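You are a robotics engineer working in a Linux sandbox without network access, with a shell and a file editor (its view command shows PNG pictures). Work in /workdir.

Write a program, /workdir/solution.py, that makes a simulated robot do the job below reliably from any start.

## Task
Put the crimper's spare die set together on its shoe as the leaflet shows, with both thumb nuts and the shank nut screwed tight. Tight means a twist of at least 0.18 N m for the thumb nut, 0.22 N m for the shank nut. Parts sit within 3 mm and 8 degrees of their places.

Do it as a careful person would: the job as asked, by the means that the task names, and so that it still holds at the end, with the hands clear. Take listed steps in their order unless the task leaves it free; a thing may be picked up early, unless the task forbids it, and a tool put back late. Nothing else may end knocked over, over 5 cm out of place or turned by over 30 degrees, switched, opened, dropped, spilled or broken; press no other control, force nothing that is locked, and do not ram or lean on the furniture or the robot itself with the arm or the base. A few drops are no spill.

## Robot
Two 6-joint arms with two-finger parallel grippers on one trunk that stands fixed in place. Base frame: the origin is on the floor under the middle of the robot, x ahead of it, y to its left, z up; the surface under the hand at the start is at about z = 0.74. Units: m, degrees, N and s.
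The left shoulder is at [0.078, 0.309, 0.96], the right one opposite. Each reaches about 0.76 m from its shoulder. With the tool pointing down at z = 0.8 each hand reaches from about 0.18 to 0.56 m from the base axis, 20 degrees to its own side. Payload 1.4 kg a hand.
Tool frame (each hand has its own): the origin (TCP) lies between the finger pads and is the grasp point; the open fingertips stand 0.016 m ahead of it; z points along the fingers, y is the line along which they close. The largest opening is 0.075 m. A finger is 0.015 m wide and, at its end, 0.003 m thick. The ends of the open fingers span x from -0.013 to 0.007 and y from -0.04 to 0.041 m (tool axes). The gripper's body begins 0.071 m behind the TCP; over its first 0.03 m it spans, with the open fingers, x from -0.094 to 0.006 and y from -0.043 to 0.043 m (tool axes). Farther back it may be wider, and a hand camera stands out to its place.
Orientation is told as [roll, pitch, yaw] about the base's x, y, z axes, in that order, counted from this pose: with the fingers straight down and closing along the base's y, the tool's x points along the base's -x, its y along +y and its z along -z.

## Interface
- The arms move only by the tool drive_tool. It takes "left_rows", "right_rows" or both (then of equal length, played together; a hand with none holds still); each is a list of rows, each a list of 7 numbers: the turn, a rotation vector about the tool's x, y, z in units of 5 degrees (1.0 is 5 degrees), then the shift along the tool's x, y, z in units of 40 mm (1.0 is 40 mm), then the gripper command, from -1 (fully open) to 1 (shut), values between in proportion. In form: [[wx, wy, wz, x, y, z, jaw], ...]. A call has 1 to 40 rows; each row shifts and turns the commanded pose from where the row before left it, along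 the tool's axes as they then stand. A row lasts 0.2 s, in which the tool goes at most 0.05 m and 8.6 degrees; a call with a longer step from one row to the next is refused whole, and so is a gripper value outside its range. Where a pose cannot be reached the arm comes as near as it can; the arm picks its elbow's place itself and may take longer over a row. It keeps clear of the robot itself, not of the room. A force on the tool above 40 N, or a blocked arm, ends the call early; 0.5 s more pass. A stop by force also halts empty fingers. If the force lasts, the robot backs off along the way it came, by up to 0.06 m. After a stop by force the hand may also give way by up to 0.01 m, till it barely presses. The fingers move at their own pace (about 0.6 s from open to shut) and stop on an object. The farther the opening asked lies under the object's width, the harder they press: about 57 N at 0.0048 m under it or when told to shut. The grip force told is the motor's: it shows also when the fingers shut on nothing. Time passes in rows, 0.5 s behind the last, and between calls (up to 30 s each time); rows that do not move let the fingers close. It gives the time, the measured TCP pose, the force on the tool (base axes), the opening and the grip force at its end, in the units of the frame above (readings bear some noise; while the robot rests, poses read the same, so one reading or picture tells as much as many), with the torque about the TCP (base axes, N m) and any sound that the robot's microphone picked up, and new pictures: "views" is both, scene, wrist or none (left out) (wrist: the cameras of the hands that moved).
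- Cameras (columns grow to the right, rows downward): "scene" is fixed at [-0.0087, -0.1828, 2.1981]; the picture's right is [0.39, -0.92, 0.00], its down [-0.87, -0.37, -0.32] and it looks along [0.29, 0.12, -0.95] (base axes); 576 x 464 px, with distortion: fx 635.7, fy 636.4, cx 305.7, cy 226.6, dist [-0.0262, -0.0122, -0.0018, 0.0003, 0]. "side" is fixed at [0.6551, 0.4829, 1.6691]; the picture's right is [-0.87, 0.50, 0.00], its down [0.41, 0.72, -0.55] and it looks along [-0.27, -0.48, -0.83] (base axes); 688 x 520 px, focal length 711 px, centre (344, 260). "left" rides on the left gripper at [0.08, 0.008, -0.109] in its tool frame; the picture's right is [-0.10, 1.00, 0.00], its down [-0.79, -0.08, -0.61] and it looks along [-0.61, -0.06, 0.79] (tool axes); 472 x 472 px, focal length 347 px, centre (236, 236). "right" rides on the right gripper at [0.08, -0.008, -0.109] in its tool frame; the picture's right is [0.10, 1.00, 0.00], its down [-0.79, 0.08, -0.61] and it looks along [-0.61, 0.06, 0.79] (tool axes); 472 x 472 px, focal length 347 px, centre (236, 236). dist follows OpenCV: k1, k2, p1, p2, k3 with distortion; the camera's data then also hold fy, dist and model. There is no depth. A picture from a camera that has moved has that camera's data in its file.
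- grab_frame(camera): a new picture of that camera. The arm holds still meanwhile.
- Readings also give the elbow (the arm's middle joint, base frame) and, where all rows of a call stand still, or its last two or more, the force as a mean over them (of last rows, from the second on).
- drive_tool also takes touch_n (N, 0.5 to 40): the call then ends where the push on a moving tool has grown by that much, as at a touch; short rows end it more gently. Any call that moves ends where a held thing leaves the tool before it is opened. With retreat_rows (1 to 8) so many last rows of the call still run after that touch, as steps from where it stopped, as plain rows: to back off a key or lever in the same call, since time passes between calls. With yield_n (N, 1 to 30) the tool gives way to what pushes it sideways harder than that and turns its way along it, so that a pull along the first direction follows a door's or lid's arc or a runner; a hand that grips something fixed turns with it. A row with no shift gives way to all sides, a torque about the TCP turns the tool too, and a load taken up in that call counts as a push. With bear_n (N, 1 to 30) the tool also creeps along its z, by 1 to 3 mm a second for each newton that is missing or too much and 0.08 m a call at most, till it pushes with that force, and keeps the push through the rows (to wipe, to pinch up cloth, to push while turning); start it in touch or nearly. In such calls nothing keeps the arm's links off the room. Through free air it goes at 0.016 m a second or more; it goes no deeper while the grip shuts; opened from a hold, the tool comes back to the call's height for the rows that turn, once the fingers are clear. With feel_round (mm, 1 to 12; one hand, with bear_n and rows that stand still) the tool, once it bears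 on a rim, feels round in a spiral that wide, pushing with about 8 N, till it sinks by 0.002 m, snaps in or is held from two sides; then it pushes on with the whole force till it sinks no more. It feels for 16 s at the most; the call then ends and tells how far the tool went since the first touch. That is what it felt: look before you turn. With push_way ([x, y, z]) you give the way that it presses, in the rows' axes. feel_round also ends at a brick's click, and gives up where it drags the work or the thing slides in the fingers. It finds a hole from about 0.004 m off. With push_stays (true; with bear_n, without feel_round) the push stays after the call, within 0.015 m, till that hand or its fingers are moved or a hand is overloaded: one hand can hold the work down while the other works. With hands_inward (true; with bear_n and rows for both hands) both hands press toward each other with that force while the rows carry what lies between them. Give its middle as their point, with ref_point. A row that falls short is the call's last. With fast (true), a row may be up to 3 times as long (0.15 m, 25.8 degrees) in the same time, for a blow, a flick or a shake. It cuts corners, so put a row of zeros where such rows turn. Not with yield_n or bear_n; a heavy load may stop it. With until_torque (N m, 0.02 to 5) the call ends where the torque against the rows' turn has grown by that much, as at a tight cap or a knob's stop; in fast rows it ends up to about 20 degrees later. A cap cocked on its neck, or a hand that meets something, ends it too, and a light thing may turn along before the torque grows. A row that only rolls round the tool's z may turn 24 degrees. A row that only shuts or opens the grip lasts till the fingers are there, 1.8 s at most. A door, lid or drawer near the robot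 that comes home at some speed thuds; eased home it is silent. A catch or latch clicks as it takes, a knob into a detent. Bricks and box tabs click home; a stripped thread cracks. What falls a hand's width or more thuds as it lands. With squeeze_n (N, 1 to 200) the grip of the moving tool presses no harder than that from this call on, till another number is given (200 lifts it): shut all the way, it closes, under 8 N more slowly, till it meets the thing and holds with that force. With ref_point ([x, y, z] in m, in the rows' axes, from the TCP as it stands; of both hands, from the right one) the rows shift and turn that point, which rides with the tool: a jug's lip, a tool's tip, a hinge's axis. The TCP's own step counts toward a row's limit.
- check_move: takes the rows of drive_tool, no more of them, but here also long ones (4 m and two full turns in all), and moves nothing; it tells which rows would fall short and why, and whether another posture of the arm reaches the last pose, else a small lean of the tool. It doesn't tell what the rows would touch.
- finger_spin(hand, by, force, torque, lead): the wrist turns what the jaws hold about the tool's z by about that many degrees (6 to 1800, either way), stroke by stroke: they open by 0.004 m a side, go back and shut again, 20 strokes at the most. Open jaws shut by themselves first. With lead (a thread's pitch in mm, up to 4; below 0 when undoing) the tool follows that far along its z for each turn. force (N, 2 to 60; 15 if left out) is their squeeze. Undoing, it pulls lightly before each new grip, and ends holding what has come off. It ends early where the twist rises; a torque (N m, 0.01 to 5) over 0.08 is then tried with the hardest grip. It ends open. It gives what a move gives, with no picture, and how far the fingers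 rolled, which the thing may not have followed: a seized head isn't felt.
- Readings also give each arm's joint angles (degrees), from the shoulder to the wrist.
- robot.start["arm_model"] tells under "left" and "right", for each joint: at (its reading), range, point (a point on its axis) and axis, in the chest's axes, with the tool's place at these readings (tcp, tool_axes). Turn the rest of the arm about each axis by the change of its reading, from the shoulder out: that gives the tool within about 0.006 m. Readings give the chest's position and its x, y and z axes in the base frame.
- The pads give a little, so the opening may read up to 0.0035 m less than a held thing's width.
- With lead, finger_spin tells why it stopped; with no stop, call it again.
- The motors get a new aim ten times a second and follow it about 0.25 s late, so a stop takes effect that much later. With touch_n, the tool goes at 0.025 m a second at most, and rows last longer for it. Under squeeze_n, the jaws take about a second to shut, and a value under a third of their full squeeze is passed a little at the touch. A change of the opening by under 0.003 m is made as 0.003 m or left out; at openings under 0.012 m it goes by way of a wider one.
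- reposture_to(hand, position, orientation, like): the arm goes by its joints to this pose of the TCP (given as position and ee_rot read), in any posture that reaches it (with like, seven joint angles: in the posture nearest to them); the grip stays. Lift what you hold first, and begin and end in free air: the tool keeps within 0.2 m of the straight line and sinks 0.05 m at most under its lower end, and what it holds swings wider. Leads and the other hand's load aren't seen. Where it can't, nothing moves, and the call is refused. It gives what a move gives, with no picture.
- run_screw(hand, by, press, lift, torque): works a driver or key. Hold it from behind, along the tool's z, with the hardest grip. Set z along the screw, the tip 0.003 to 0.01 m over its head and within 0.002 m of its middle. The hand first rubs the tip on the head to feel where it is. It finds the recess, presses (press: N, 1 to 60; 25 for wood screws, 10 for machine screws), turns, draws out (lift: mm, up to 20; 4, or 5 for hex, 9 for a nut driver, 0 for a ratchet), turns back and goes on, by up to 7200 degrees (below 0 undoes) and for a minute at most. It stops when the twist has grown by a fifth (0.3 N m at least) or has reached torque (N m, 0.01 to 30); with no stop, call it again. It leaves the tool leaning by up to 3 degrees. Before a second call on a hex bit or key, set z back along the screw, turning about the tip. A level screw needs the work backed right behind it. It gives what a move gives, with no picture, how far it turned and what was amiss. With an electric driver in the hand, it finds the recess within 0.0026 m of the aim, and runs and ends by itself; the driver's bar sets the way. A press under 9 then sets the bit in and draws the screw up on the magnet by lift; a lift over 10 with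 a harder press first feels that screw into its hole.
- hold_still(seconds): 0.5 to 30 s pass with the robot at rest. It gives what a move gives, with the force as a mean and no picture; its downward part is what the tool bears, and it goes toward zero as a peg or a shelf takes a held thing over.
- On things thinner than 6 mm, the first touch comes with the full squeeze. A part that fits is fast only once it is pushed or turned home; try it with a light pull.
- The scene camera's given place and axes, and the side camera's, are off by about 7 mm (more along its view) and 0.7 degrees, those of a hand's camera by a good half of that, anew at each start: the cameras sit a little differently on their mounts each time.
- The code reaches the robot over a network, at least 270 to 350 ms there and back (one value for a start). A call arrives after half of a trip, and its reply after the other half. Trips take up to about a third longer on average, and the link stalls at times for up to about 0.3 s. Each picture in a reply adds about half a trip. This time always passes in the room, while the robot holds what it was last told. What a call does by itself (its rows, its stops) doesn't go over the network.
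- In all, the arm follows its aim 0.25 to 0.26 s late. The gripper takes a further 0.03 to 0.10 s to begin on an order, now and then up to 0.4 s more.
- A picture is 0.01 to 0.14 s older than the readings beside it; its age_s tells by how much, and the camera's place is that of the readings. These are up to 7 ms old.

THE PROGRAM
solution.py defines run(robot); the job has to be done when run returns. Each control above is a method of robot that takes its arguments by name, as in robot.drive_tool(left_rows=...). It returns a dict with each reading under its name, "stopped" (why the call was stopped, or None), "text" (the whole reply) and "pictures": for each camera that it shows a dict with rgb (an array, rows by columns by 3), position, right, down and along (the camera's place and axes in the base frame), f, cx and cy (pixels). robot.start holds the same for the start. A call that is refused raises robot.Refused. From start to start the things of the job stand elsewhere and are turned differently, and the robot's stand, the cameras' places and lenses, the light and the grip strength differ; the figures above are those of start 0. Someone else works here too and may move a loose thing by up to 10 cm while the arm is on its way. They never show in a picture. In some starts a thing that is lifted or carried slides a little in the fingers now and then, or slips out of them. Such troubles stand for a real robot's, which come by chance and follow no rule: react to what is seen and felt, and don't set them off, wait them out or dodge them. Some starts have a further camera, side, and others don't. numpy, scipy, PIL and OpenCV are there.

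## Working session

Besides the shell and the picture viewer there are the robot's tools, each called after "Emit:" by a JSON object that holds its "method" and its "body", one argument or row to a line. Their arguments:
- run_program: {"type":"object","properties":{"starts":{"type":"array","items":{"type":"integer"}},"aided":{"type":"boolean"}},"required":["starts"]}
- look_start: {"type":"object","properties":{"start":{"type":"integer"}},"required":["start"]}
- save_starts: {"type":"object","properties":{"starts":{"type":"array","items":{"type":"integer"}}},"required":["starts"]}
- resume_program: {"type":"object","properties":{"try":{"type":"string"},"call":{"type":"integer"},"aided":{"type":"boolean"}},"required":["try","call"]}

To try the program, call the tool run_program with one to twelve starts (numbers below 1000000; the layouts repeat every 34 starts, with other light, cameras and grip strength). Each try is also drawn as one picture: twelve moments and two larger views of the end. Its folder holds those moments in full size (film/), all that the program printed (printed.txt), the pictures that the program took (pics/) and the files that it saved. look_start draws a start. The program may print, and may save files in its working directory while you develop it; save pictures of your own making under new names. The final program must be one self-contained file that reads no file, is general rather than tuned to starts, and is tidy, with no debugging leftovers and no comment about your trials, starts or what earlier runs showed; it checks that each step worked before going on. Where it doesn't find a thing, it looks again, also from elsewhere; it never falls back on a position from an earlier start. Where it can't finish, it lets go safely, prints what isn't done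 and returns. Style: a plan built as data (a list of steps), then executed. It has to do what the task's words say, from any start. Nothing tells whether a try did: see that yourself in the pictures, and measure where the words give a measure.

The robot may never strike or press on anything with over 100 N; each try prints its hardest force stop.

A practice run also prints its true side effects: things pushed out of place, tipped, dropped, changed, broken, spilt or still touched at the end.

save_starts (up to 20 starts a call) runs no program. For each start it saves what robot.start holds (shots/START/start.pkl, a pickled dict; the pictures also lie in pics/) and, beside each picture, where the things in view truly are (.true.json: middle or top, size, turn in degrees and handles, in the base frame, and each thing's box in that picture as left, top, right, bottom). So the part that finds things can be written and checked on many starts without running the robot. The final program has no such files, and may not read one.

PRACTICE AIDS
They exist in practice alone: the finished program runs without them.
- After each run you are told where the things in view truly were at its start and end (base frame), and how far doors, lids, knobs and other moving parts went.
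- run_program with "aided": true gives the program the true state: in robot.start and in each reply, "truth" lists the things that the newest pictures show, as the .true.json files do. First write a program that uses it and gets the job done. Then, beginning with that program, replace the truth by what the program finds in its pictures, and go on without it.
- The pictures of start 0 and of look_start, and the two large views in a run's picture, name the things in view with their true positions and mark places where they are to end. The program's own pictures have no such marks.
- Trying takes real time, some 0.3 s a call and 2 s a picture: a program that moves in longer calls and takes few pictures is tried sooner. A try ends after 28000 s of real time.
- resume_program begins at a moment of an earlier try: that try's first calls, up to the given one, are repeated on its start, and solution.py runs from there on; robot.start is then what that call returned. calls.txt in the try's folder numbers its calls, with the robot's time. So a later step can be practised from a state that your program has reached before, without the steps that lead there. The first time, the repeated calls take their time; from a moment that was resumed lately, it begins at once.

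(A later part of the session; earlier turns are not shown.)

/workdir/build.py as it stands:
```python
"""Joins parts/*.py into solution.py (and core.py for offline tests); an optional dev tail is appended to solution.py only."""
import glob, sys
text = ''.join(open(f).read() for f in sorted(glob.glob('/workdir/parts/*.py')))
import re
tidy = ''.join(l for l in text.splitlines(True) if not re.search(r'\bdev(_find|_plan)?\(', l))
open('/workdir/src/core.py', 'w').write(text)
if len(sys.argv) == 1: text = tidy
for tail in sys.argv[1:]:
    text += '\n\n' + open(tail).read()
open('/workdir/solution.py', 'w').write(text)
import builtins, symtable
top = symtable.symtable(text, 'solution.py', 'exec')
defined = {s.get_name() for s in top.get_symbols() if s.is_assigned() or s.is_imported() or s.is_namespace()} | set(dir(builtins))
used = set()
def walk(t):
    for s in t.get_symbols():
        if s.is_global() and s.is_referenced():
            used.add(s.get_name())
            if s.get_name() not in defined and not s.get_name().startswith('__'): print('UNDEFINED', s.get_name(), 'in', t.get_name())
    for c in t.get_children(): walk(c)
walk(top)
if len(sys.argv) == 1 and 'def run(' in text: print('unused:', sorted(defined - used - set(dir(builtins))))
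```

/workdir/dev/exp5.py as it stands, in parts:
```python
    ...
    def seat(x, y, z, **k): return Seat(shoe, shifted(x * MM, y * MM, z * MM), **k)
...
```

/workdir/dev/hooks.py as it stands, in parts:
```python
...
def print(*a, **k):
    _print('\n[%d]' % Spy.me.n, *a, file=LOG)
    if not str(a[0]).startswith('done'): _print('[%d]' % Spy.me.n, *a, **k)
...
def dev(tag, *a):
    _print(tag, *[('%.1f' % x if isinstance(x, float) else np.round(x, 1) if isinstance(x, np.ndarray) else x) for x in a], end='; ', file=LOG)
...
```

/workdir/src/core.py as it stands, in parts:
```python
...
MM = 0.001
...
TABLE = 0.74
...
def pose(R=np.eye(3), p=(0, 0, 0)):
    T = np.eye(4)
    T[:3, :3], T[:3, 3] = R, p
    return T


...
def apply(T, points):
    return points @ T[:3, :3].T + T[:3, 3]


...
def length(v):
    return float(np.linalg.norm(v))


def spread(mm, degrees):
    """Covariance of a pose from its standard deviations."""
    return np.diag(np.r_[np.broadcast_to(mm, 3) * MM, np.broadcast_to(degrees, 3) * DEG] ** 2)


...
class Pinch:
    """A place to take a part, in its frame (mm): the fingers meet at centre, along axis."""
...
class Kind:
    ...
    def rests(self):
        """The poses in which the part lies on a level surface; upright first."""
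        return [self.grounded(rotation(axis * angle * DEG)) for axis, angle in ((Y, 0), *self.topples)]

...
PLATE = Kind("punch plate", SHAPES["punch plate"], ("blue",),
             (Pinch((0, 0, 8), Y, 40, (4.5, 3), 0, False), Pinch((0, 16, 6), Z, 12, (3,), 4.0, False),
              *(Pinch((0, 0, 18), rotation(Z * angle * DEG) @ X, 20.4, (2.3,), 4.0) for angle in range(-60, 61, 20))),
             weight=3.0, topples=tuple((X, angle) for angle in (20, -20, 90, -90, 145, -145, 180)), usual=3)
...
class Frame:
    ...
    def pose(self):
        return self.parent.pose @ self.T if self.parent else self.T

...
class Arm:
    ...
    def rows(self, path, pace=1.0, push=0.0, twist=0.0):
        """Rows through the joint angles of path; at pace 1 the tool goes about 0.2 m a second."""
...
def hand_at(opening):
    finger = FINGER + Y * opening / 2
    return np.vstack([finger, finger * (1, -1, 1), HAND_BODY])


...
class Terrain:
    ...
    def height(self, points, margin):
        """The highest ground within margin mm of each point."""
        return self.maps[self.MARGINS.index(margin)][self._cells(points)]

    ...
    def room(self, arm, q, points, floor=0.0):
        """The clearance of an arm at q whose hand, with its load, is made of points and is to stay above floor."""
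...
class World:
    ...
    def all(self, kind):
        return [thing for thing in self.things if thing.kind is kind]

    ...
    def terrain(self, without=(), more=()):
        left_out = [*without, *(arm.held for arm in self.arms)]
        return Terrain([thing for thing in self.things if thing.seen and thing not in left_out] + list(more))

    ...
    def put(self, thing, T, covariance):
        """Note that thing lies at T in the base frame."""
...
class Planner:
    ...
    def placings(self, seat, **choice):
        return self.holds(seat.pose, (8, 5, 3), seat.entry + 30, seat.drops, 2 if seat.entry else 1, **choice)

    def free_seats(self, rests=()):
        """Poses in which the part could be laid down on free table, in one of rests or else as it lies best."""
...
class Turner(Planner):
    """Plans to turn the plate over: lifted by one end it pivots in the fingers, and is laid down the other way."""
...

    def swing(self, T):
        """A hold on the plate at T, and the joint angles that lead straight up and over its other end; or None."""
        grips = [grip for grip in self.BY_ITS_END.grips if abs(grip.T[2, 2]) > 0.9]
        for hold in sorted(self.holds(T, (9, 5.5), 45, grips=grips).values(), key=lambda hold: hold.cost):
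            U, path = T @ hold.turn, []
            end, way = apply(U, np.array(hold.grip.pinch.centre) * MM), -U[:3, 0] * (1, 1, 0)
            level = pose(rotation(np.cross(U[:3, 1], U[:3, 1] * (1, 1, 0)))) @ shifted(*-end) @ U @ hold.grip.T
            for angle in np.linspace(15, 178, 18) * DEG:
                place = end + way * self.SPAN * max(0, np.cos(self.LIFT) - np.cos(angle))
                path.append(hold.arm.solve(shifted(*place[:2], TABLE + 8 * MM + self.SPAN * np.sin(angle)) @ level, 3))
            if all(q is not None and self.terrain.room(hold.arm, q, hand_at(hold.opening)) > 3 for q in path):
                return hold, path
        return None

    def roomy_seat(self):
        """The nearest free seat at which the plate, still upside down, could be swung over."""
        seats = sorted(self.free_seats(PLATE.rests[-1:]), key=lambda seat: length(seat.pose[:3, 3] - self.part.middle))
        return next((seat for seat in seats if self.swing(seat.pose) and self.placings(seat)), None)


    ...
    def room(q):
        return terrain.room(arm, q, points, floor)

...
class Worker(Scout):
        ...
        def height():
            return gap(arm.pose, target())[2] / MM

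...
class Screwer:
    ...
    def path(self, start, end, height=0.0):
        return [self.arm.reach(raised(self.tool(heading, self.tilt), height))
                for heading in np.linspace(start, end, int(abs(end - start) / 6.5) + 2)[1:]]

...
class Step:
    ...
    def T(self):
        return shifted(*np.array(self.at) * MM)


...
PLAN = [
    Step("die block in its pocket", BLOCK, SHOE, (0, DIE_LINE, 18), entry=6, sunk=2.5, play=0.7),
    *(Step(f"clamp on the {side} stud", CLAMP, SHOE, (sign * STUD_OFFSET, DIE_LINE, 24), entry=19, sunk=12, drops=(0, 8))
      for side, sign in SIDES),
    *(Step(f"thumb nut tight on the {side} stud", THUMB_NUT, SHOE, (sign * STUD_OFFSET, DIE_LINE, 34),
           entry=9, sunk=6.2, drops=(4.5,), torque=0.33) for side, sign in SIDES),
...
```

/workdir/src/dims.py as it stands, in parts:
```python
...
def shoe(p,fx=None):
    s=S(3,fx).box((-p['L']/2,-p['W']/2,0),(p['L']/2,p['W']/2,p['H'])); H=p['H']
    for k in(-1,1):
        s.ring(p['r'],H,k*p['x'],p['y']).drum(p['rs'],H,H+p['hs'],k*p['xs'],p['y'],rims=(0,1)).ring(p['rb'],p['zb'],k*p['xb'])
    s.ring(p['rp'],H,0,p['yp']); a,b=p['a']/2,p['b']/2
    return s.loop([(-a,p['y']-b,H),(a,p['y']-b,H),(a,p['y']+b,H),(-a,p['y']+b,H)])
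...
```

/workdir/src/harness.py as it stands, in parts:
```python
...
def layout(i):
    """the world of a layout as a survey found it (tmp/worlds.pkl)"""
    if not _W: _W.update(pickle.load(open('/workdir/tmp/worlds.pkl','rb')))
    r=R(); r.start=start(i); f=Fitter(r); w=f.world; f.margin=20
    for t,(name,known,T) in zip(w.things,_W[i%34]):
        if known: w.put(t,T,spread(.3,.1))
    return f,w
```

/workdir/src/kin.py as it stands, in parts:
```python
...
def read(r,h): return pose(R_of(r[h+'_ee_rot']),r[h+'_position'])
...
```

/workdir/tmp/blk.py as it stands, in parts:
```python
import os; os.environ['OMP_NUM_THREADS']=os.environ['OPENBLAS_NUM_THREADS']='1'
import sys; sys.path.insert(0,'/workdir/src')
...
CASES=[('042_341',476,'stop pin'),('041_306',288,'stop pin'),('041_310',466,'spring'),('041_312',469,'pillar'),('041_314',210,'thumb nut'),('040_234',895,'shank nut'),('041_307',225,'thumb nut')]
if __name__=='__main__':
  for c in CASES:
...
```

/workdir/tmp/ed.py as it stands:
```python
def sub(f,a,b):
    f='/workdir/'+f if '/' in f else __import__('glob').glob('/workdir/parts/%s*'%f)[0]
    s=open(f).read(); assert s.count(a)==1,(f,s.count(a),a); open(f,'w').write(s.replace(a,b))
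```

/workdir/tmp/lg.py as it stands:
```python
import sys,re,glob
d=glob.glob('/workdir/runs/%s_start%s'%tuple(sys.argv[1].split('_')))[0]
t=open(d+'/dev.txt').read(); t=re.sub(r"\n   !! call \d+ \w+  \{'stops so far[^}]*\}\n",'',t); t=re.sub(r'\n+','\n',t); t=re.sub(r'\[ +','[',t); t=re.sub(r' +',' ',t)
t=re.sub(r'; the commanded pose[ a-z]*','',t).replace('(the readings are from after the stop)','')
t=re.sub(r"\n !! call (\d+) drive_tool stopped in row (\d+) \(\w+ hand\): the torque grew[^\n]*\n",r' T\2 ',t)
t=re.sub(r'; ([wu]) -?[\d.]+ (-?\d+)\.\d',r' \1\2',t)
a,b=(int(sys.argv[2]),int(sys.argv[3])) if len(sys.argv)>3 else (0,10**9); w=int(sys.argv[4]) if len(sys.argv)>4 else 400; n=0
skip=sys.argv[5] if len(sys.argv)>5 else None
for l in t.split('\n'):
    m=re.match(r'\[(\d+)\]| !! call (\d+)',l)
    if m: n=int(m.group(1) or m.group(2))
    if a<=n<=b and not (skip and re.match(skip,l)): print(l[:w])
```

Emit:
{"method": "run_program", "body": {
  "starts": [350,355,357,361],
  "aided": true
}}

```text
start 350: the program ran to its end; ended at 544 s after 226 calls; force stops 0; side effects: none; picture: runs/046_start350/film.png
truly, at the start (base frame, m): die block middle [0.582, -0.034, 0.751], turned -173.0 degrees; die clamp middle [0.383, -0.139, 0.745], turned 114.0 degrees; guide pillar middle [0.38, 0.259, 0.794], turned -60.0 degrees; die spring middle [0.531, 0.158, 0.762], turned -74.0 degrees; die clamp middle [0.306, -0.303, 0.745], turned -109.0 degrees; guide pillar middle [0.424, 0.18, 0.794], turned -60.0 degrees; die spring middle [0.582, 0.114, 0.762], turned 40.0 degrees; strip stop pin middle [0.608, 0.245, 0.753], turned -154.0 degrees; punch plate middle [0.61, -0.368, 0.757], turned -20.0 degrees; curling punch middle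 [0.577, 0.037, 0.763], turned 163.0 degrees; thumb nut middle [0.287, -0.12, 0.747], turned 116.0 degrees; thumb nut middle [0.313, -0.246, 0.747], turned 4.0 degrees; shank nut middle [0.486, -0.22, 0.765], turned 166.0 degrees; die parts board middle [0.429, -0.324, 0.744], turned -90.0 degrees; pin holder middle [0.367, 0.2, 0.754], turned -60.0 degrees; plate rest middle [0.569, -0.27, 0.747], turned -82.0 degrees
truly, at the end (base frame, m): die block middle [0.582, -0.034, 0.751], turned -173.0 degrees; die clamp middle [0.383, -0.139, 0.745], turned 114.0 degrees; guide pillar middle [0.38, 0.259, 0.794], turned -60.0 degrees; die spring middle [0.531, 0.158, 0.762], turned -74.0 degrees; die clamp middle [0.306, -0.303, 0.745], turned -109.0 degrees; guide pillar middle [0.424, 0.18, 0.794], turned -60.0 degrees; die spring middle [0.582, 0.114, 0.762], turned 40.0 degrees; strip stop pin middle [0.608, 0.245, 0.753], turned -154.0 degrees; punch plate middle [0.297, 0.06, 0.75], turned 120.0 degrees; curling punch middle [0.577, 0.037, 0.763], turned 163.0 degrees; thumb nut middle [0.287, -0.12, 0.747], turned 116.0 degrees; thumb nut middle [0.313, -0.246, 0.747], turned 4.0 degrees; shank nut middle [0.486, -0.22, 0.765], turned 166.0 degrees
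plate [-0.12 -0.37  0.92] [ 0.6  -0.36  0.76]
plate [ 0. -0.  1.] [ 0.32 -0.01  0.75]
plate [-0.01 -0.   -1.  ] [ 0.32 -0.09  0.75]
plate [-0.01 -0.   -1.  ] [ 0.32 -0.09  0.75]
plate [-0.01 -0.    1.  ] [ 0.32 -0.02  0.75]
plate [-0. -0.  1.] [ 0.32 -0.02  0.75]
plate [-0.01 -0.   -1.  ] [ 0.31 -0.1   0.75]
plate [-0.01 -0.   -1.  ] [ 0.31 -0.1   0.75]
plate [ 0.01  0.   -1.  ] [ 0.32 -0.    0.75]
plate [-0. -0. -1.] [ 0.32 -0.    0.75]
plate [ 0. -0.  1.] [0.29 0.06 0.75]
cpu 133

start 355: the program ran to its end; ended at 2018 s after 601 calls; force stops 0; side effects: none; picture: runs/046_start355/film.png
truly, at the start (base frame, m): die block middle [0.48, -0.264, 0.759], turned 83.0 degrees; die clamp middle [0.431, 0.063, 0.745], turned 135.0 degrees; guide pillar middle [0.612, 0.377, 0.794], turned -60.0 degrees; die spring middle [0.678, 0.056, 0.762], turned 23.0 degrees; die clamp middle [0.711, -0.318, 0.745], turned -159.0 degrees; guide pillar middle [0.657, 0.299, 0.794], turned -60.0 degrees; die spring middle [0.393, 0.292, 0.762], turned -43.0 degrees; strip stop pin middle [0.414, 0.171, 0.753], turned 103.0 degrees; punch plate middle [0.498, -0.058, 0.756], turned -177.0 degrees; curling punch middle [0.48, 0.279, 0.763], turned 123.0 degrees; thumb nut middle [0.449, -0.159, 0.755], turned -4.0 degrees; thumb nut middle [0.395, -0.226, 0.747], turned -97.0 degrees; shank nut middle [0.412, -0.306, 0.757], turned -122.0 degrees; die parts board middle [0.522, -0.195, 0.744], turned -90.0 degrees; pin holder middle [0.6, 0.318, 0.754], turned -60.0 degrees; plate rest middle [0.667, -0.195, 0.747], turned -90.0 degrees
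truly, at the end (base frame, m): die block middle [0.48, -0.264, 0.759], turned 83.0 degrees; die clamp middle [0.431, 0.063, 0.745], turned 135.0 degrees; guide pillar middle [0.612, 0.377, 0.794], turned -60.0 degrees; die spring middle [0.678, 0.056, 0.762], turned 23.0 degrees; die clamp middle [0.711, -0.318, 0.745], turned -159.0 degrees; guide pillar middle [0.657, 0.299, 0.794], turned -60.0 degrees; die spring middle [0.393, 0.292, 0.762], turned -43.0 degrees; strip stop pin middle [0.414, 0.171, 0.753], turned 103.0 degrees; punch plate middle [0.56, 0.073, 0.774], turned 88.0 degrees; curling punch middle [0.493, 0.256, 0.746], turned 54.0 degrees; thumb nut middle [0.449, -0.159, 0.755], turned -4.0 degrees; thumb nut middle [0.395, -0.226, 0.747], turned -97.0 degrees; shank nut middle [0.412, -0.306, 0.757], turned -122.0 degrees
plate [-0.06  0.02  1.  ] [ 0.5  -0.06  0.76]
plate [0. 0. 1.] [0.4  0.   0.75]
plate [-0.01 -0.   -1.  ] [0.36 0.04 0.75]
plate [-0.01 -0.   -1.  ] [0.36 0.04 0.75]
[127] up: the right arm stopped: stopped in row 7 (right hand): the held thing left the tool; the commanded pose is now the measured one
plate [ 0.   -0.01 -1.  ] [0.37 0.03 0.75]
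[158] up: the left arm stopped: stopped in row 5 (left hand): the held thing left the tool; the commanded pose is now the measured one
plate [-0.01 -0.02 -1.  ] [0.37 0.03 0.75]
plate [0. 0. 1.] [ 0.42 -0.    0.75]
plate [0. 0. 1.] [ 0.42 -0.    0.75]
plate [ 0. -0.  1.] [ 0.41 -0.07  0.75]
plate [ 0.01  0.   -1.  ] [ 0.37 -0.14  0.75]
plate [ 0.01 -0.   -1.  ] [ 0.37 -0.14  0.75]
plate [ 0.    0.01 -1.  ] [ 0.41 -0.05  0.75]
plate [-0.    0.01 -1.  ] [0.42 0.37 0.75]
plate [ 0.43  0.24 -0.87] [0.47 0.26 0.75]
plate [ 0.4   0.22 -0.89] [0.47 0.26 0.75]
[480] up: the punch plate can be neither taken nor pushed
plate [ 0.4   0.22 -0.89] [0.47 0.26 0.75]
plate [ 0.4   0.22 -0.89] [0.47 0.26 0.75]
[496] up: the punch plate can be neither taken nor pushed
plate [ 0.4   0.22 -0.89] [0.47 0.26 0.75]
plate [ 0.4   0.22 -0.89] [0.47 0.26 0.75]
[512] up: the punch plate can be neither taken nor pushed
plate [ 0.4   0.21 -0.89] [0.47 0.26 0.75]
plate [ 0.39  0.21 -0.89] [0.47 0.26 0.75]
[528] up: the punch plate can be neither taken nor pushed
plate [ 0.39  0.21 -0.89] [0.47 0.26 0.75]
plate [ 0.4   0.22 -0.89] [0.47 0.26 0.75]
[544] up: the punch plate can be neither taken nor pushed
plate [ 0.39  0.21 -0.89] [0.47 0.26 0.75]
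plate [-0.4  -0.22  0.89] [0.47 0.25 0.76]
plate [ 0.  0. -1.] [0.56 0.07 0.77]
[590] up: the punch plate can be neither taken nor pushed
plate [ 0.  0. -1.] [0.56 0.07 0.77]
[598] END the punch plate can be neither taken nor pushed
cpu 1420

start 357: the program ran to its end; ended at 1036 s after 549 calls; force stops 0; side effects: none; picture: runs/046_start357/film.png
truly, at the start (base frame, m): die block middle [0.457, -0.112, 0.756], turned 59.0 degrees; die clamp middle [0.269, -0.245, 0.753], turned -164.0 degrees; guide pillar middle [0.346, 0.288, 0.794], turned -88.0 degrees; die spring middle [0.515, 0.15, 0.762], turned -80.0 degrees; die clamp middle [0.668, -0.3, 0.745], turned -12.0 degrees; guide pillar middle [0.349, 0.198, 0.794], turned -88.0 degrees; die spring middle [0.452, 0.337, 0.762], turned 61.0 degrees; strip stop pin middle [0.241, 0.089, 0.753], turned 7.0 degrees; punch plate middle [0.52, -0.36, 0.75], turned -178.0 degrees; curling punch middle [0.409, 0.408, 0.763], turned 34.0 degrees; thumb nut middle [0.274, -0.07, 0.747], turned -164.0 degrees; thumb nut middle [0.429, -0.427, 0.747], turned 9.0 degrees; shank nut middle [0.327, 0.025, 0.757], turned 5.0 degrees; pin holder middle [0.308, 0.241, 0.754], turned -88.0 degrees; die parts board middle [0.329, -0.233, 0.744], turned -81.0 degrees; plate rest middle [0.517, -0.245, 0.747], turned -90.0 degrees
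truly, at the end (base frame, m): die block middle [0.457, -0.112, 0.756], turned 59.0 degrees; die clamp middle [0.269, -0.245, 0.753], turned -164.0 degrees; guide pillar middle [0.346, 0.288, 0.794], turned -88.0 degrees; die spring middle [0.515, 0.15, 0.762], turned -80.0 degrees; die clamp middle [0.668, -0.3, 0.745], turned -12.0 degrees; guide pillar middle [0.349, 0.198, 0.794], turned -88.0 degrees; die spring middle [0.452, 0.337, 0.762], turned 61.0 degrees; strip stop pin middle [0.241, 0.089, 0.753], turned 7.0 degrees; punch plate middle [0.263, 0.039, 0.75], turned -121.0 degrees; curling punch middle [0.409, 0.408, 0.763], turned 34.0 degrees; thumb nut middle [0.274, -0.07, 0.747], turned -164.0 degrees; thumb nut middle [0.429, -0.427, 0.747], turned 9.0 degrees; shank nut middle [0.327, 0.025, 0.757], turned 5.0 degrees; pin holder middle [0.308, 0.241, 0.754], turned -88.0 degrees
plate [-0.   -0.01  1.  ] [ 0.52 -0.35  0.75]
plate [0. 0. 1.] [0.26 0.04 0.75]
plate [-0.  0.  1.] [ 0.49 -0.36  0.75]
plate [ 0. -0.  1.] [0.26 0.04 0.75]
plate [-0. -0.  1.] [0.47 0.3  0.75]
plate [0. 0. 1.] [0.26 0.04 0.75]
plate [-0. -0.  1.] [ 0.49 -0.36  0.75]
plate [ 0. -0.  1.] [0.26 0.04 0.75]
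plate [-0. -0.  1.] [0.47 0.3  0.75]
plate [0. 0. 1.] [0.26 0.04 0.75]
plate [-0. -0.  1.] [0.47 0.3  0.75]
plate [0. 0. 1.] [0.26 0.04 0.75]
plate [-0.  0.  1.] [ 0.49 -0.36  0.75]
plate [0. 0. 1.] [0.26 0.04 0.75]
plate [-0. -0.  1.] [ 0.49 -0.36  0.75]
plate [ 0. -0.  1.] [0.26 0.04 0.75]
plate [-0. -0.  1.] [ 0.49 -0.36  0.75]
[546] END it does not come to an end
cpu 282

start 361: the program ran to its end; ended at 881 s after 394 calls; force stops 0; side effects: none; picture: runs/046_start361/film.png
truly, at the start (base frame, m): die block middle [0.335, 0.166, 0.751], turned 141.0 degrees; die clamp middle [0.466, -0.348, 0.745], turned 105.0 degrees; guide pillar middle [0.442, 0.38, 0.794], turned -94.0 degrees; die spring middle [0.517, 0.32, 0.762], turned -75.0 degrees; die clamp middle [0.454, -0.233, 0.751], turned -70.0 degrees; guide pillar middle [0.436, 0.291, 0.794], turned -94.0 degrees; die spring middle [0.511, 0.487, 0.762], turned -9.0 degrees; strip stop pin middle [0.484, 0.447, 0.753], turned 133.0 degrees; punch plate middle [0.585, -0.173, 0.757], turned -151.0 degrees; curling punch middle [0.273, 0.216, 0.763], turned 148.0 degrees; thumb nut middle [0.281, 0.004, 0.747], turned -106.0 degrees; thumb nut middle [0.439, -0.043, 0.755], turned 173.0 degrees; shank nut middle [0.361, -0.119, 0.765], turned 81.0 degrees; pin holder middle [0.399, 0.338, 0.754], turned -94.0 degrees; die parts board middle [0.372, -0.145, 0.744], turned -90.0 degrees; plate rest middle [0.521, -0.118, 0.747], turned -96.0 degrees
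truly, at the end (base frame, m): die block middle [0.335, 0.166, 0.751], turned 141.0 degrees; die clamp middle [0.466, -0.348, 0.745], turned 105.0 degrees; guide pillar middle [0.442, 0.38, 0.794], turned -94.0 degrees; die spring middle [0.517, 0.32, 0.762], turned -75.0 degrees; die clamp middle [0.454, -0.233, 0.751], turned -70.0 degrees; guide pillar middle [0.436, 0.291, 0.794], turned -94.0 degrees; die spring middle [0.511, 0.487, 0.762], turned -9.0 degrees; strip stop pin middle [0.484, 0.447, 0.753], turned 133.0 degrees; punch plate middle [0.307, -0.345, 0.75], turned -60.0 degrees; curling punch middle [0.273, 0.216, 0.763], turned 148.0 degrees; thumb nut middle [0.292, 0.026, 0.747], turned -167.0 degrees; thumb nut middle [0.439, -0.043, 0.755], turned 173.0 degrees; shank nut middle [0.361, -0.119, 0.765], turned 81.0 degrees; pin holder middle [0.399, 0.338, 0.754], turned -94.0 degrees
plate [ 0.18 -0.33  0.93] [ 0.6  -0.17  0.76]
plate [-0. -0.  1.] [ 0.27 -0.12  0.75]
plate [-0.01  0.   -1.  ] [ 0.27 -0.18  0.75]
plate [-0.01  0.   -1.  ] [ 0.27 -0.18  0.75]
[98] up: the right arm stopped: out of reach
plate [-0.01  0.   -1.  ] [ 0.27 -0.05  0.75]
plate [-0. -0.  1.] [ 0.26 -0.1   0.75]
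plate [ 0. -0.  1.] [ 0.26 -0.1   0.75]
plate [ 0. -0. -1.] [ 0.26 -0.17  0.75]
plate [-0. -0. -1.] [ 0.26 -0.17  0.75]
plate [ 0.   -0.01 -1.  ] [0.27 0.1  0.75]
plate [-0. -0. -1.] [ 0.27 -0.1   0.75]
plate [-0. -0. -1.] [ 0.27 -0.1   0.75]
plate [ 0.05  0.02 -1.  ] [ 0.28 -0.27  0.75]
plate [-0. -0. -1.] [ 0.27 -0.27  0.75]
[333] up: the right arm stopped: stopped in row 14 (right hand): the held thing left the tool; the commanded pose is now the measured one
plate [-0.01 -0.01 -1.  ] [ 0.27 -0.24  0.75]
plate [-0. -0. -1.] [ 0.28 -0.27  0.75]
plate [0. 0. 1.] [ 0.32 -0.34  0.75]
cpu 196
```

```bash
cd /workdir; for s in 355 361; do python tmp/lg.py 046_$s 60 700 200 '^\[\d+\] (FOUND|extra|weak|place|FORGOT)' | grep -v "^$" | head -75; done
```

```text
plate [0. 0. 1.] [402.2 4.6 750. ]; 
TURN right [402.2 4.6 750. ] cost 1.6; 
plate [-0. -0. -1.] [359.7 44. 751.8]; 
plate [-0. -0. -1.] [359.8 44. 751.6]; 
TURN right [359.8 44. 751.6] cost 0.7; 
 !! call 127 drive_tool stopped in row 7 (right hand): the held thing left the tool{}
[127] up: the right arm stopped: stopped in row 7 (right hand): the held thing left the tool
plate [0. -0. -1.] [370.5 26.6 750.6]; roomy 5 17; 
[145] t=469 PICK punch plate left direct tilt 5 cost 0.4 opening 58.0; 
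 !! call 158 drive_tool stopped in row 5 (left hand): the held thing left the tool{}
[158] up: the left arm stopped: stopped in row 5 (left hand): the held thing left the tool
plate [-0. -0. -1.] [368.7 27.9 750.8]; 
TURN right [368.7 27.9 750.8] cost 0.3; 
plate [0. 0. 1.] [417.7 -0.8 750.4]; 
plate [0. 0. 1.] [417.7 -0.8 750.4]; roomy 6 17; 
[194] t=585 PICK punch plate right direct tilt 0 cost 1.5 opening 58.0; 
plate [0. -0. 1.] [410.7 -73.6 750.1]; 
TURN right [410.7 -73.6 750.1] cost 1.7; 
plate [0. 0. -1.] [372.9 -135.2 750.7]; 
plate [0. -0. -1.] [372.9 -135.2 750.6]; 
[252] t=714 PICK punch plate right via tilt 5 cost 0.4 opening 58.0; 
plate [0. 0. -1.] [410.6 -52.3 750.2]; roomy 5 17; 
[284] t=784 PICK punch plate left direct tilt -5 cost 0.7 opening 58.0; 
plate [-0. 0. -1.] [417. 374.4 750.2]; 
TURN left [416.9 374.5 750.2] cost 0.3; 
plate [0.4 0.2 -0.9] [474.1 255.9 750.8]; roomy 5 17; 
plate [0.4 0.2 -0.9] [474. 255.7 750.3]; roomy 5 17; 
[480] up: the punch plate can be neither taken nor pushed
plate [0.4 0.2 -0.9] [474. 255.6 750.3]; roomy 5 17; 
plate [0.4 0.2 -0.9] [474. 255.6 750.2]; roomy 5 17; 
[496] up: the punch plate can be neither taken nor pushed
plate [0.4 0.2 -0.9] [474. 255.5 750.1]; roomy 5 17; 
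plate [0.4 0.2 -0.9] [474.1 255.5 750. ]; roomy 5 17; 
[512] up: the punch plate can be neither taken nor pushed
plate [0.4 0.2 -0.9] [474.1 255.4 750. ]; roomy 5 17; 
plate [0.4 0.2 -0.9] [474.1 255.5 750. ]; roomy 5 17; 
[528] up: the punch plate can be neither taken nor pushed
plate [0.4 0.2 -0.9] [474. 255.4 750. ]; roomy 5 17; 
plate [0.4 0.2 -0.9] [474.1 255.4 750.1]; roomy 5 17; 
[544] up: the punch plate can be neither taken nor pushed
plate [0.4 0.2 -0.9] [474.1 255.3 750. ]; roomy 5 17; 
plate [-0.4 -0.2 0.9] [470.9 253.7 757.4]; 
[558] t=1879 PICK punch plate left direct tilt 57 cost 7.4 opening 38.4; 
plate [0. 0. -1.] [559.2 69.3 766.1]; roomy 5 17; 
[590] up: the punch plate can be neither taken nor pushed
plate [0. 0. -1.] [559.2 69.3 765.9]; roomy 5 17; 
[598] END the punch plate can be neither taken nor pushed
plate [-0. 0. -1.] [271.9 -184.3 750.9]; 
plate [-0. 0. -1.] [271.9 -184.3 750.8]; 
TURN right [271.9 -184.3 750.8] cost 3.2; 
 !! call 98 drive_tool {'right hand out of reach, approached as far as the arm can': "row 1 (row 1: the arm can't take that pose from this posture; short by 0.0 m and 4.0 degrees)"}
[98] up: the right arm stopped: out of reach
plate [-0. 0. -1.] [269. -52. 750.5]; 
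TURN left [268.9 -52. 750.5] cost 0.8; 
plate [-0. -0. 1.] [263.2 -99.4 750.5]; 
plate [0. -0. 1.] [263.2 -99.4 750.4]; 
TURN right [263.2 -99.4 750.4] cost 2.2; 
plate [0. -0. -1.] [260.1 -168.5 750.7]; 
plate [-0. -0. -1.] [260. -168.5 750.7]; 
[162] t=417 PICK punch plate right via tilt -15 cost 1.7 opening 58.0; 
plate [0. -0. -1.] [272.6 100.9 750.5]; roomy 4 14; 
[195] t=491 PICK punch plate left direct tilt 0 cost 0.6 opening 58.0; 
plate [-0. -0. -1.] [275. -99.8 750.1]; roomy 4 14; 
[226] t=549 PICK punch plate left direct tilt 5 cost 1.1 opening 51.0; 
plate [-0. -0. -1.] [274.6 -98.1 750. ]; roomy 3 14; 
[259] t=601 PICK punch plate right direct tilt -20 cost 3.9 opening 51.0; 
plate [0.1 0. -1. ] [276.7 -268.7 750.3]; roomy 3 14; 
[290] t=682 PICK punch plate right direct tilt -34 cost 2.5 opening 58.0; 
plate [-0. -0. -1.] [274.1 -266.8 750.3]; 
TURN right [274.1 -266.8 750.3] cost 5.8; 
 !! call 333 drive_tool stopped in row 14 (right hand): the held thing left the tool{}
[333] up: the right arm stopped: stopped in row 14 (right hand): the held thing left the tool
plate [-0. -0. -1.] [268.7 -242.4 751.1]; roomy 3 14; 
[345] t=783 PICK punch plate right direct tilt -35 cost 2.7 opening 51.0; 
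plate [-0. -0. -1.] [279.6 -269.9 750.5]; 
TURN right [279.5 -269.9 750.5] cost 5.2; 
plate [0. 0. 1.] [322.3 -343.5 750.8]; 
```

```bash
cd /workdir && cat > tmp/e1.py <<'E'
import sys,re; sys.path.insert(0,'tmp')
from ed import sub
sub('70','''    def swing(self, T):''','''    def swing(self, T, margin=5):''')
sub('70','''            if all(q is not None and self.terrain.room(hold.arm, q, hand_at(hold.opening)) > 3 for q in path):
''','''            landing = apply(U, PLATE.shape.points) + way * self.SPAN * np.cos(self.LIFT)
            if (self.terrain.height(landing, 12).max() < TABLE + 9 * MM
                    and all(q is not None and self.terrain.room(hold.arm, q, hand_at(hold.opening)) >= margin for q in path)):
''')
sub('70','''        """The nearest free seat at which the plate, still upside down, could be swung over."""
        seats = sorted(self.free_seats(PLATE.rests[-1:]), key=lambda seat: length(seat.pose[:3, 3] - self.part.middle))
        return next((seat for seat in seats if self.swing(seat.pose) and self.placings(seat)), None)
''','''        """The free seat at which the plate, still upside down, is most easily swung over; or None."""
        swings = {seat: self.swing(seat.pose) for seat in self.free_seats(PLATE.rests[-1:]) if self.placings(seat)}
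        return min(filter(swings.get, swings), key=lambda seat: swings[seat][0].cost - 20 * seat.pose[0, 3], default=None)
''')
sub('70','def swing(self, T, margin=5):','def swing(self, T):')
sub('70','hand_at(hold.opening)) >= margin for q in path','hand_at(hold.opening)) > 3 for q in path')
sub('25','''             (Pinch((0, 0, 8), Y, 40, (4.5, 3), 0, False), Pinch((0, 16, 6), Z, 12, (3,), 4.0, False),
''','''             (Pinch((0, 0, 8), Y, 40, (4.5, 3), 0, False), Pinch((0, 0, 3), Y, 40, (2.5,), 3.0, False),
              Pinch((0, 16, 6), Z, 12, (3,), 4.0, False),
''')
E
python tmp/e1.py; python build.py dev/hooks.py; cat tmp/blk.py | head -30; cat > tmp/t1.py <<'E'
import os; os.environ['OMP_NUM_THREADS']=os.environ['OPENBLAS_NUM_THREADS']='1'
import sys; sys.path.insert(0,'src'); from harness import *
from multiprocessing import Pool
def job(i):
    f,w=layout(i); shoe=w.shoe.pose
    for step in PLAN[:10]:
        part=next(p for p in w.all(step.part) if not p.seat); w.put(part,shoe@step.T,spread(.3,.1)); part.seat=True
    plate=w.all(PLATE)[0]; t=time.time(); T=Turner(w,plate); seat=T.roomy_seat()
    return i, seat and (np.round(seat.pose[:2,3],2), round(T.swing(seat.pose)[0].cost,1)), round(time.time()-t)
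if __name__=='__main__':
    with Pool(2) as P:
        for r in P.map(job,range(0,34,2),1): print(*r,end=' | ')
E
timeout 550 python tmp/t1.py
```

```text
import os; os.environ['OMP_NUM_THREADS']=os.environ['OPENBLAS_NUM_THREADS']='1'
import sys; sys.path.insert(0,'/workdir/src')
from harness import *
import collections
def load(run,n,name):
    S=runs.load(run); s=S[max(k for k in S if k<=n)]; w=world(int(run.split('_')[1]),s)
    for t,seated in zip(w.things,s['seated']): t.seat=seated or None
    for a,(terms,reading) in zip(w.arms,s.get('joints',[])): a.joints.terms=terms.copy(); a.joints.reading=reading.copy()
    kind=KINDS[name]; parts=[t for t in w.known([kind]) if not t.seat]
    part=min(parts,key=lambda t:t.pose[2,2] if not kind.reversible else abs(t.pose[2,2]))
    step=[st for st in PLAN if st.part is kind][len([t for t in w.all(kind) if t.seat])]
    return w,part,Seat(w.all(step.on)[0], step.T, step.entry, step.sunk, step.drops, step.play)
CASES=[('042_341',476,'stop pin'),('041_306',288,'stop pin'),('041_310',466,'spring'),('041_312',469,'pillar'),('041_314',210,'thumb nut'),('040_234',895,'shank nut'),('041_307',225,'thumb nut')]
if __name__=='__main__':
  for c in CASES:
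    w,part,seat=load(*c); P=Planner(w,part); t=time.time(); picks=P.picks()
    print(c,np.round(part.middle,3),np.round(part.pose[:3,2],2),'grips',len(part.kind.grips),'picks',len(picks),'%.0fs'%(time.time()-t))
    n=collections.Counter()
    for U,g in itertools.product(part.kind.equivalents(part.pose),part.kind.grips):
        tool=U@g.T; tilt=np.arctan2(-tool[2,0],-tool[2,2])/DEG
        if not(-45<tilt<72 and abs(tool[2,1])<.6): continue
        for a in w.arms:
            q=a.solve(tool,3); n['noreach' if q is None else 'norise' if a.solve(raised(tool,45),3) is None else 'room%d'%P.terrain.room(a,q,hand_at((g.pinch.width+7)*MM))]+=1
    print('   ',dict(n))
    if picks: print('    tilts',sorted({(h.arm.side,round(np.arctan2(-(part.pose@h.turn@h.grip.T)[2,0],-(part.pose@h.turn@h.grip.T)[2,2])/DEG),round(h.cost,1)) for h in picks.values()})[:30])
0 (array([0.44, 0.32]), np.float64(0.3)) 12 | 2 (array([0.41, 0.22]), np.float64(0.2)) 11 | 4 (array([ 0.36, -0.  ]), np.float64(0.3)) 12 | 6 (array([0.36, 0.02]), np.float64(0.3)) 10 | 8 (array([ 0.28, -0.  ]), np.float64(0.2)) 11 | 10 (array([0.5 , 0.29]), np.float64(0.3)) 10 | 12 (array([ 0.41, -0.31]), np.float64(0.2)) 6 | 14 (array([0.35, 0.04]), np.float64(0.2)) 13 | 16 (array([0.34, 0.  ]), np.float64(0.2)) 9 | 18 (array([ 0.27, -0.08]), np.float64(1.3)) 14 | 20 (array([ 0.36, -0.  ]), np.float64(0.3)) 11 | 22 (array([0.35, 0.02]), np.float64(0.3)) 10 | 24 (array([0.46, 0.31]), np.float64(0.4)) 10 | 26 (array([0.36, 0.03]), np.float64(0.3)) 10 | 28 (array([ 0.47, -0.33]), np.float64(0.2)) 8 | 30 (array([0.46, 0.4 ]), np.float64(0.3)) 10 | 32 (array([0.47, 0.21]), np.float64(0.3)) 10 | 
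```

```bash
cd /workdir && python - <<'E'
import glob,re,collections
c=collections.Counter(); rows=[]
for d in sorted(glob.glob('runs/03[0-9]_start*')+glob.glob('runs/040_start*')+glob.glob('runs/02[5-9]_start*')):
    try: t=open(d+'/dev.txt').read()
    except: continue
    last=None
    for l in t.split('\n'):
        m=re.match(r'\[(\d+)\] t=\d+ PICK (\w+ ?\w*) (left|right)',l)
        if m: last=('pick',int(m.group(1)),m.group(2))
        m=re.match(r'\[(\d+)\] place',l)
        if m and last: last=('place',int(m.group(1)),last[2])
        m=re.match(r'\[(\d+)\] .*(has slipped|left the tool)',l)
        if m and last: rows.append((last[0],int(m.group(1))-last[1],last[2].strip(),m.group(2)[:4]))
print(len(rows)); print(collections.Counter((r[0],r[1] if r[0]=='place' else 0) for r in rows)); print(collections.Counter(r[2] for r in rows))
E
timeout 500 python tmp/lf.py 2>&1 | awk '{m=$0; sub(/.*MISSING/,"",m); n[m]++} END{for(k in n) print n[k], k}'
```

```text
27
Counter({('pick', 0): 12, ('place', 1): 9, ('place', 2411): 2, ('place', 3): 1, ('place', 177): 1, ('place', 19): 1, ('place', 5): 1})
Counter({'thumb nut': 7, 'clamp': 5, 'spring': 4, 'punch plate': 4, 'shank nut': 3, 'die block': 3, 'punch': 1})
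27  carton
9  rest,carton
64  
12  rest
```

```bash
cd /workdir && cp tmp/solution_tidy_043.py src/core.py && timeout 500 python tmp/lf.py 2>&1 | awk '{m=$0; sub(/.*MISSING/,"",m); n[m]++} END{for(k in n) print n[k], k}'; python build.py dev/hooks.py dev/drops.py; cp -r parts tmp/parts_047
```

```text
27  carton
9  rest,carton
64  
1  rest,punch plate
11  rest
```

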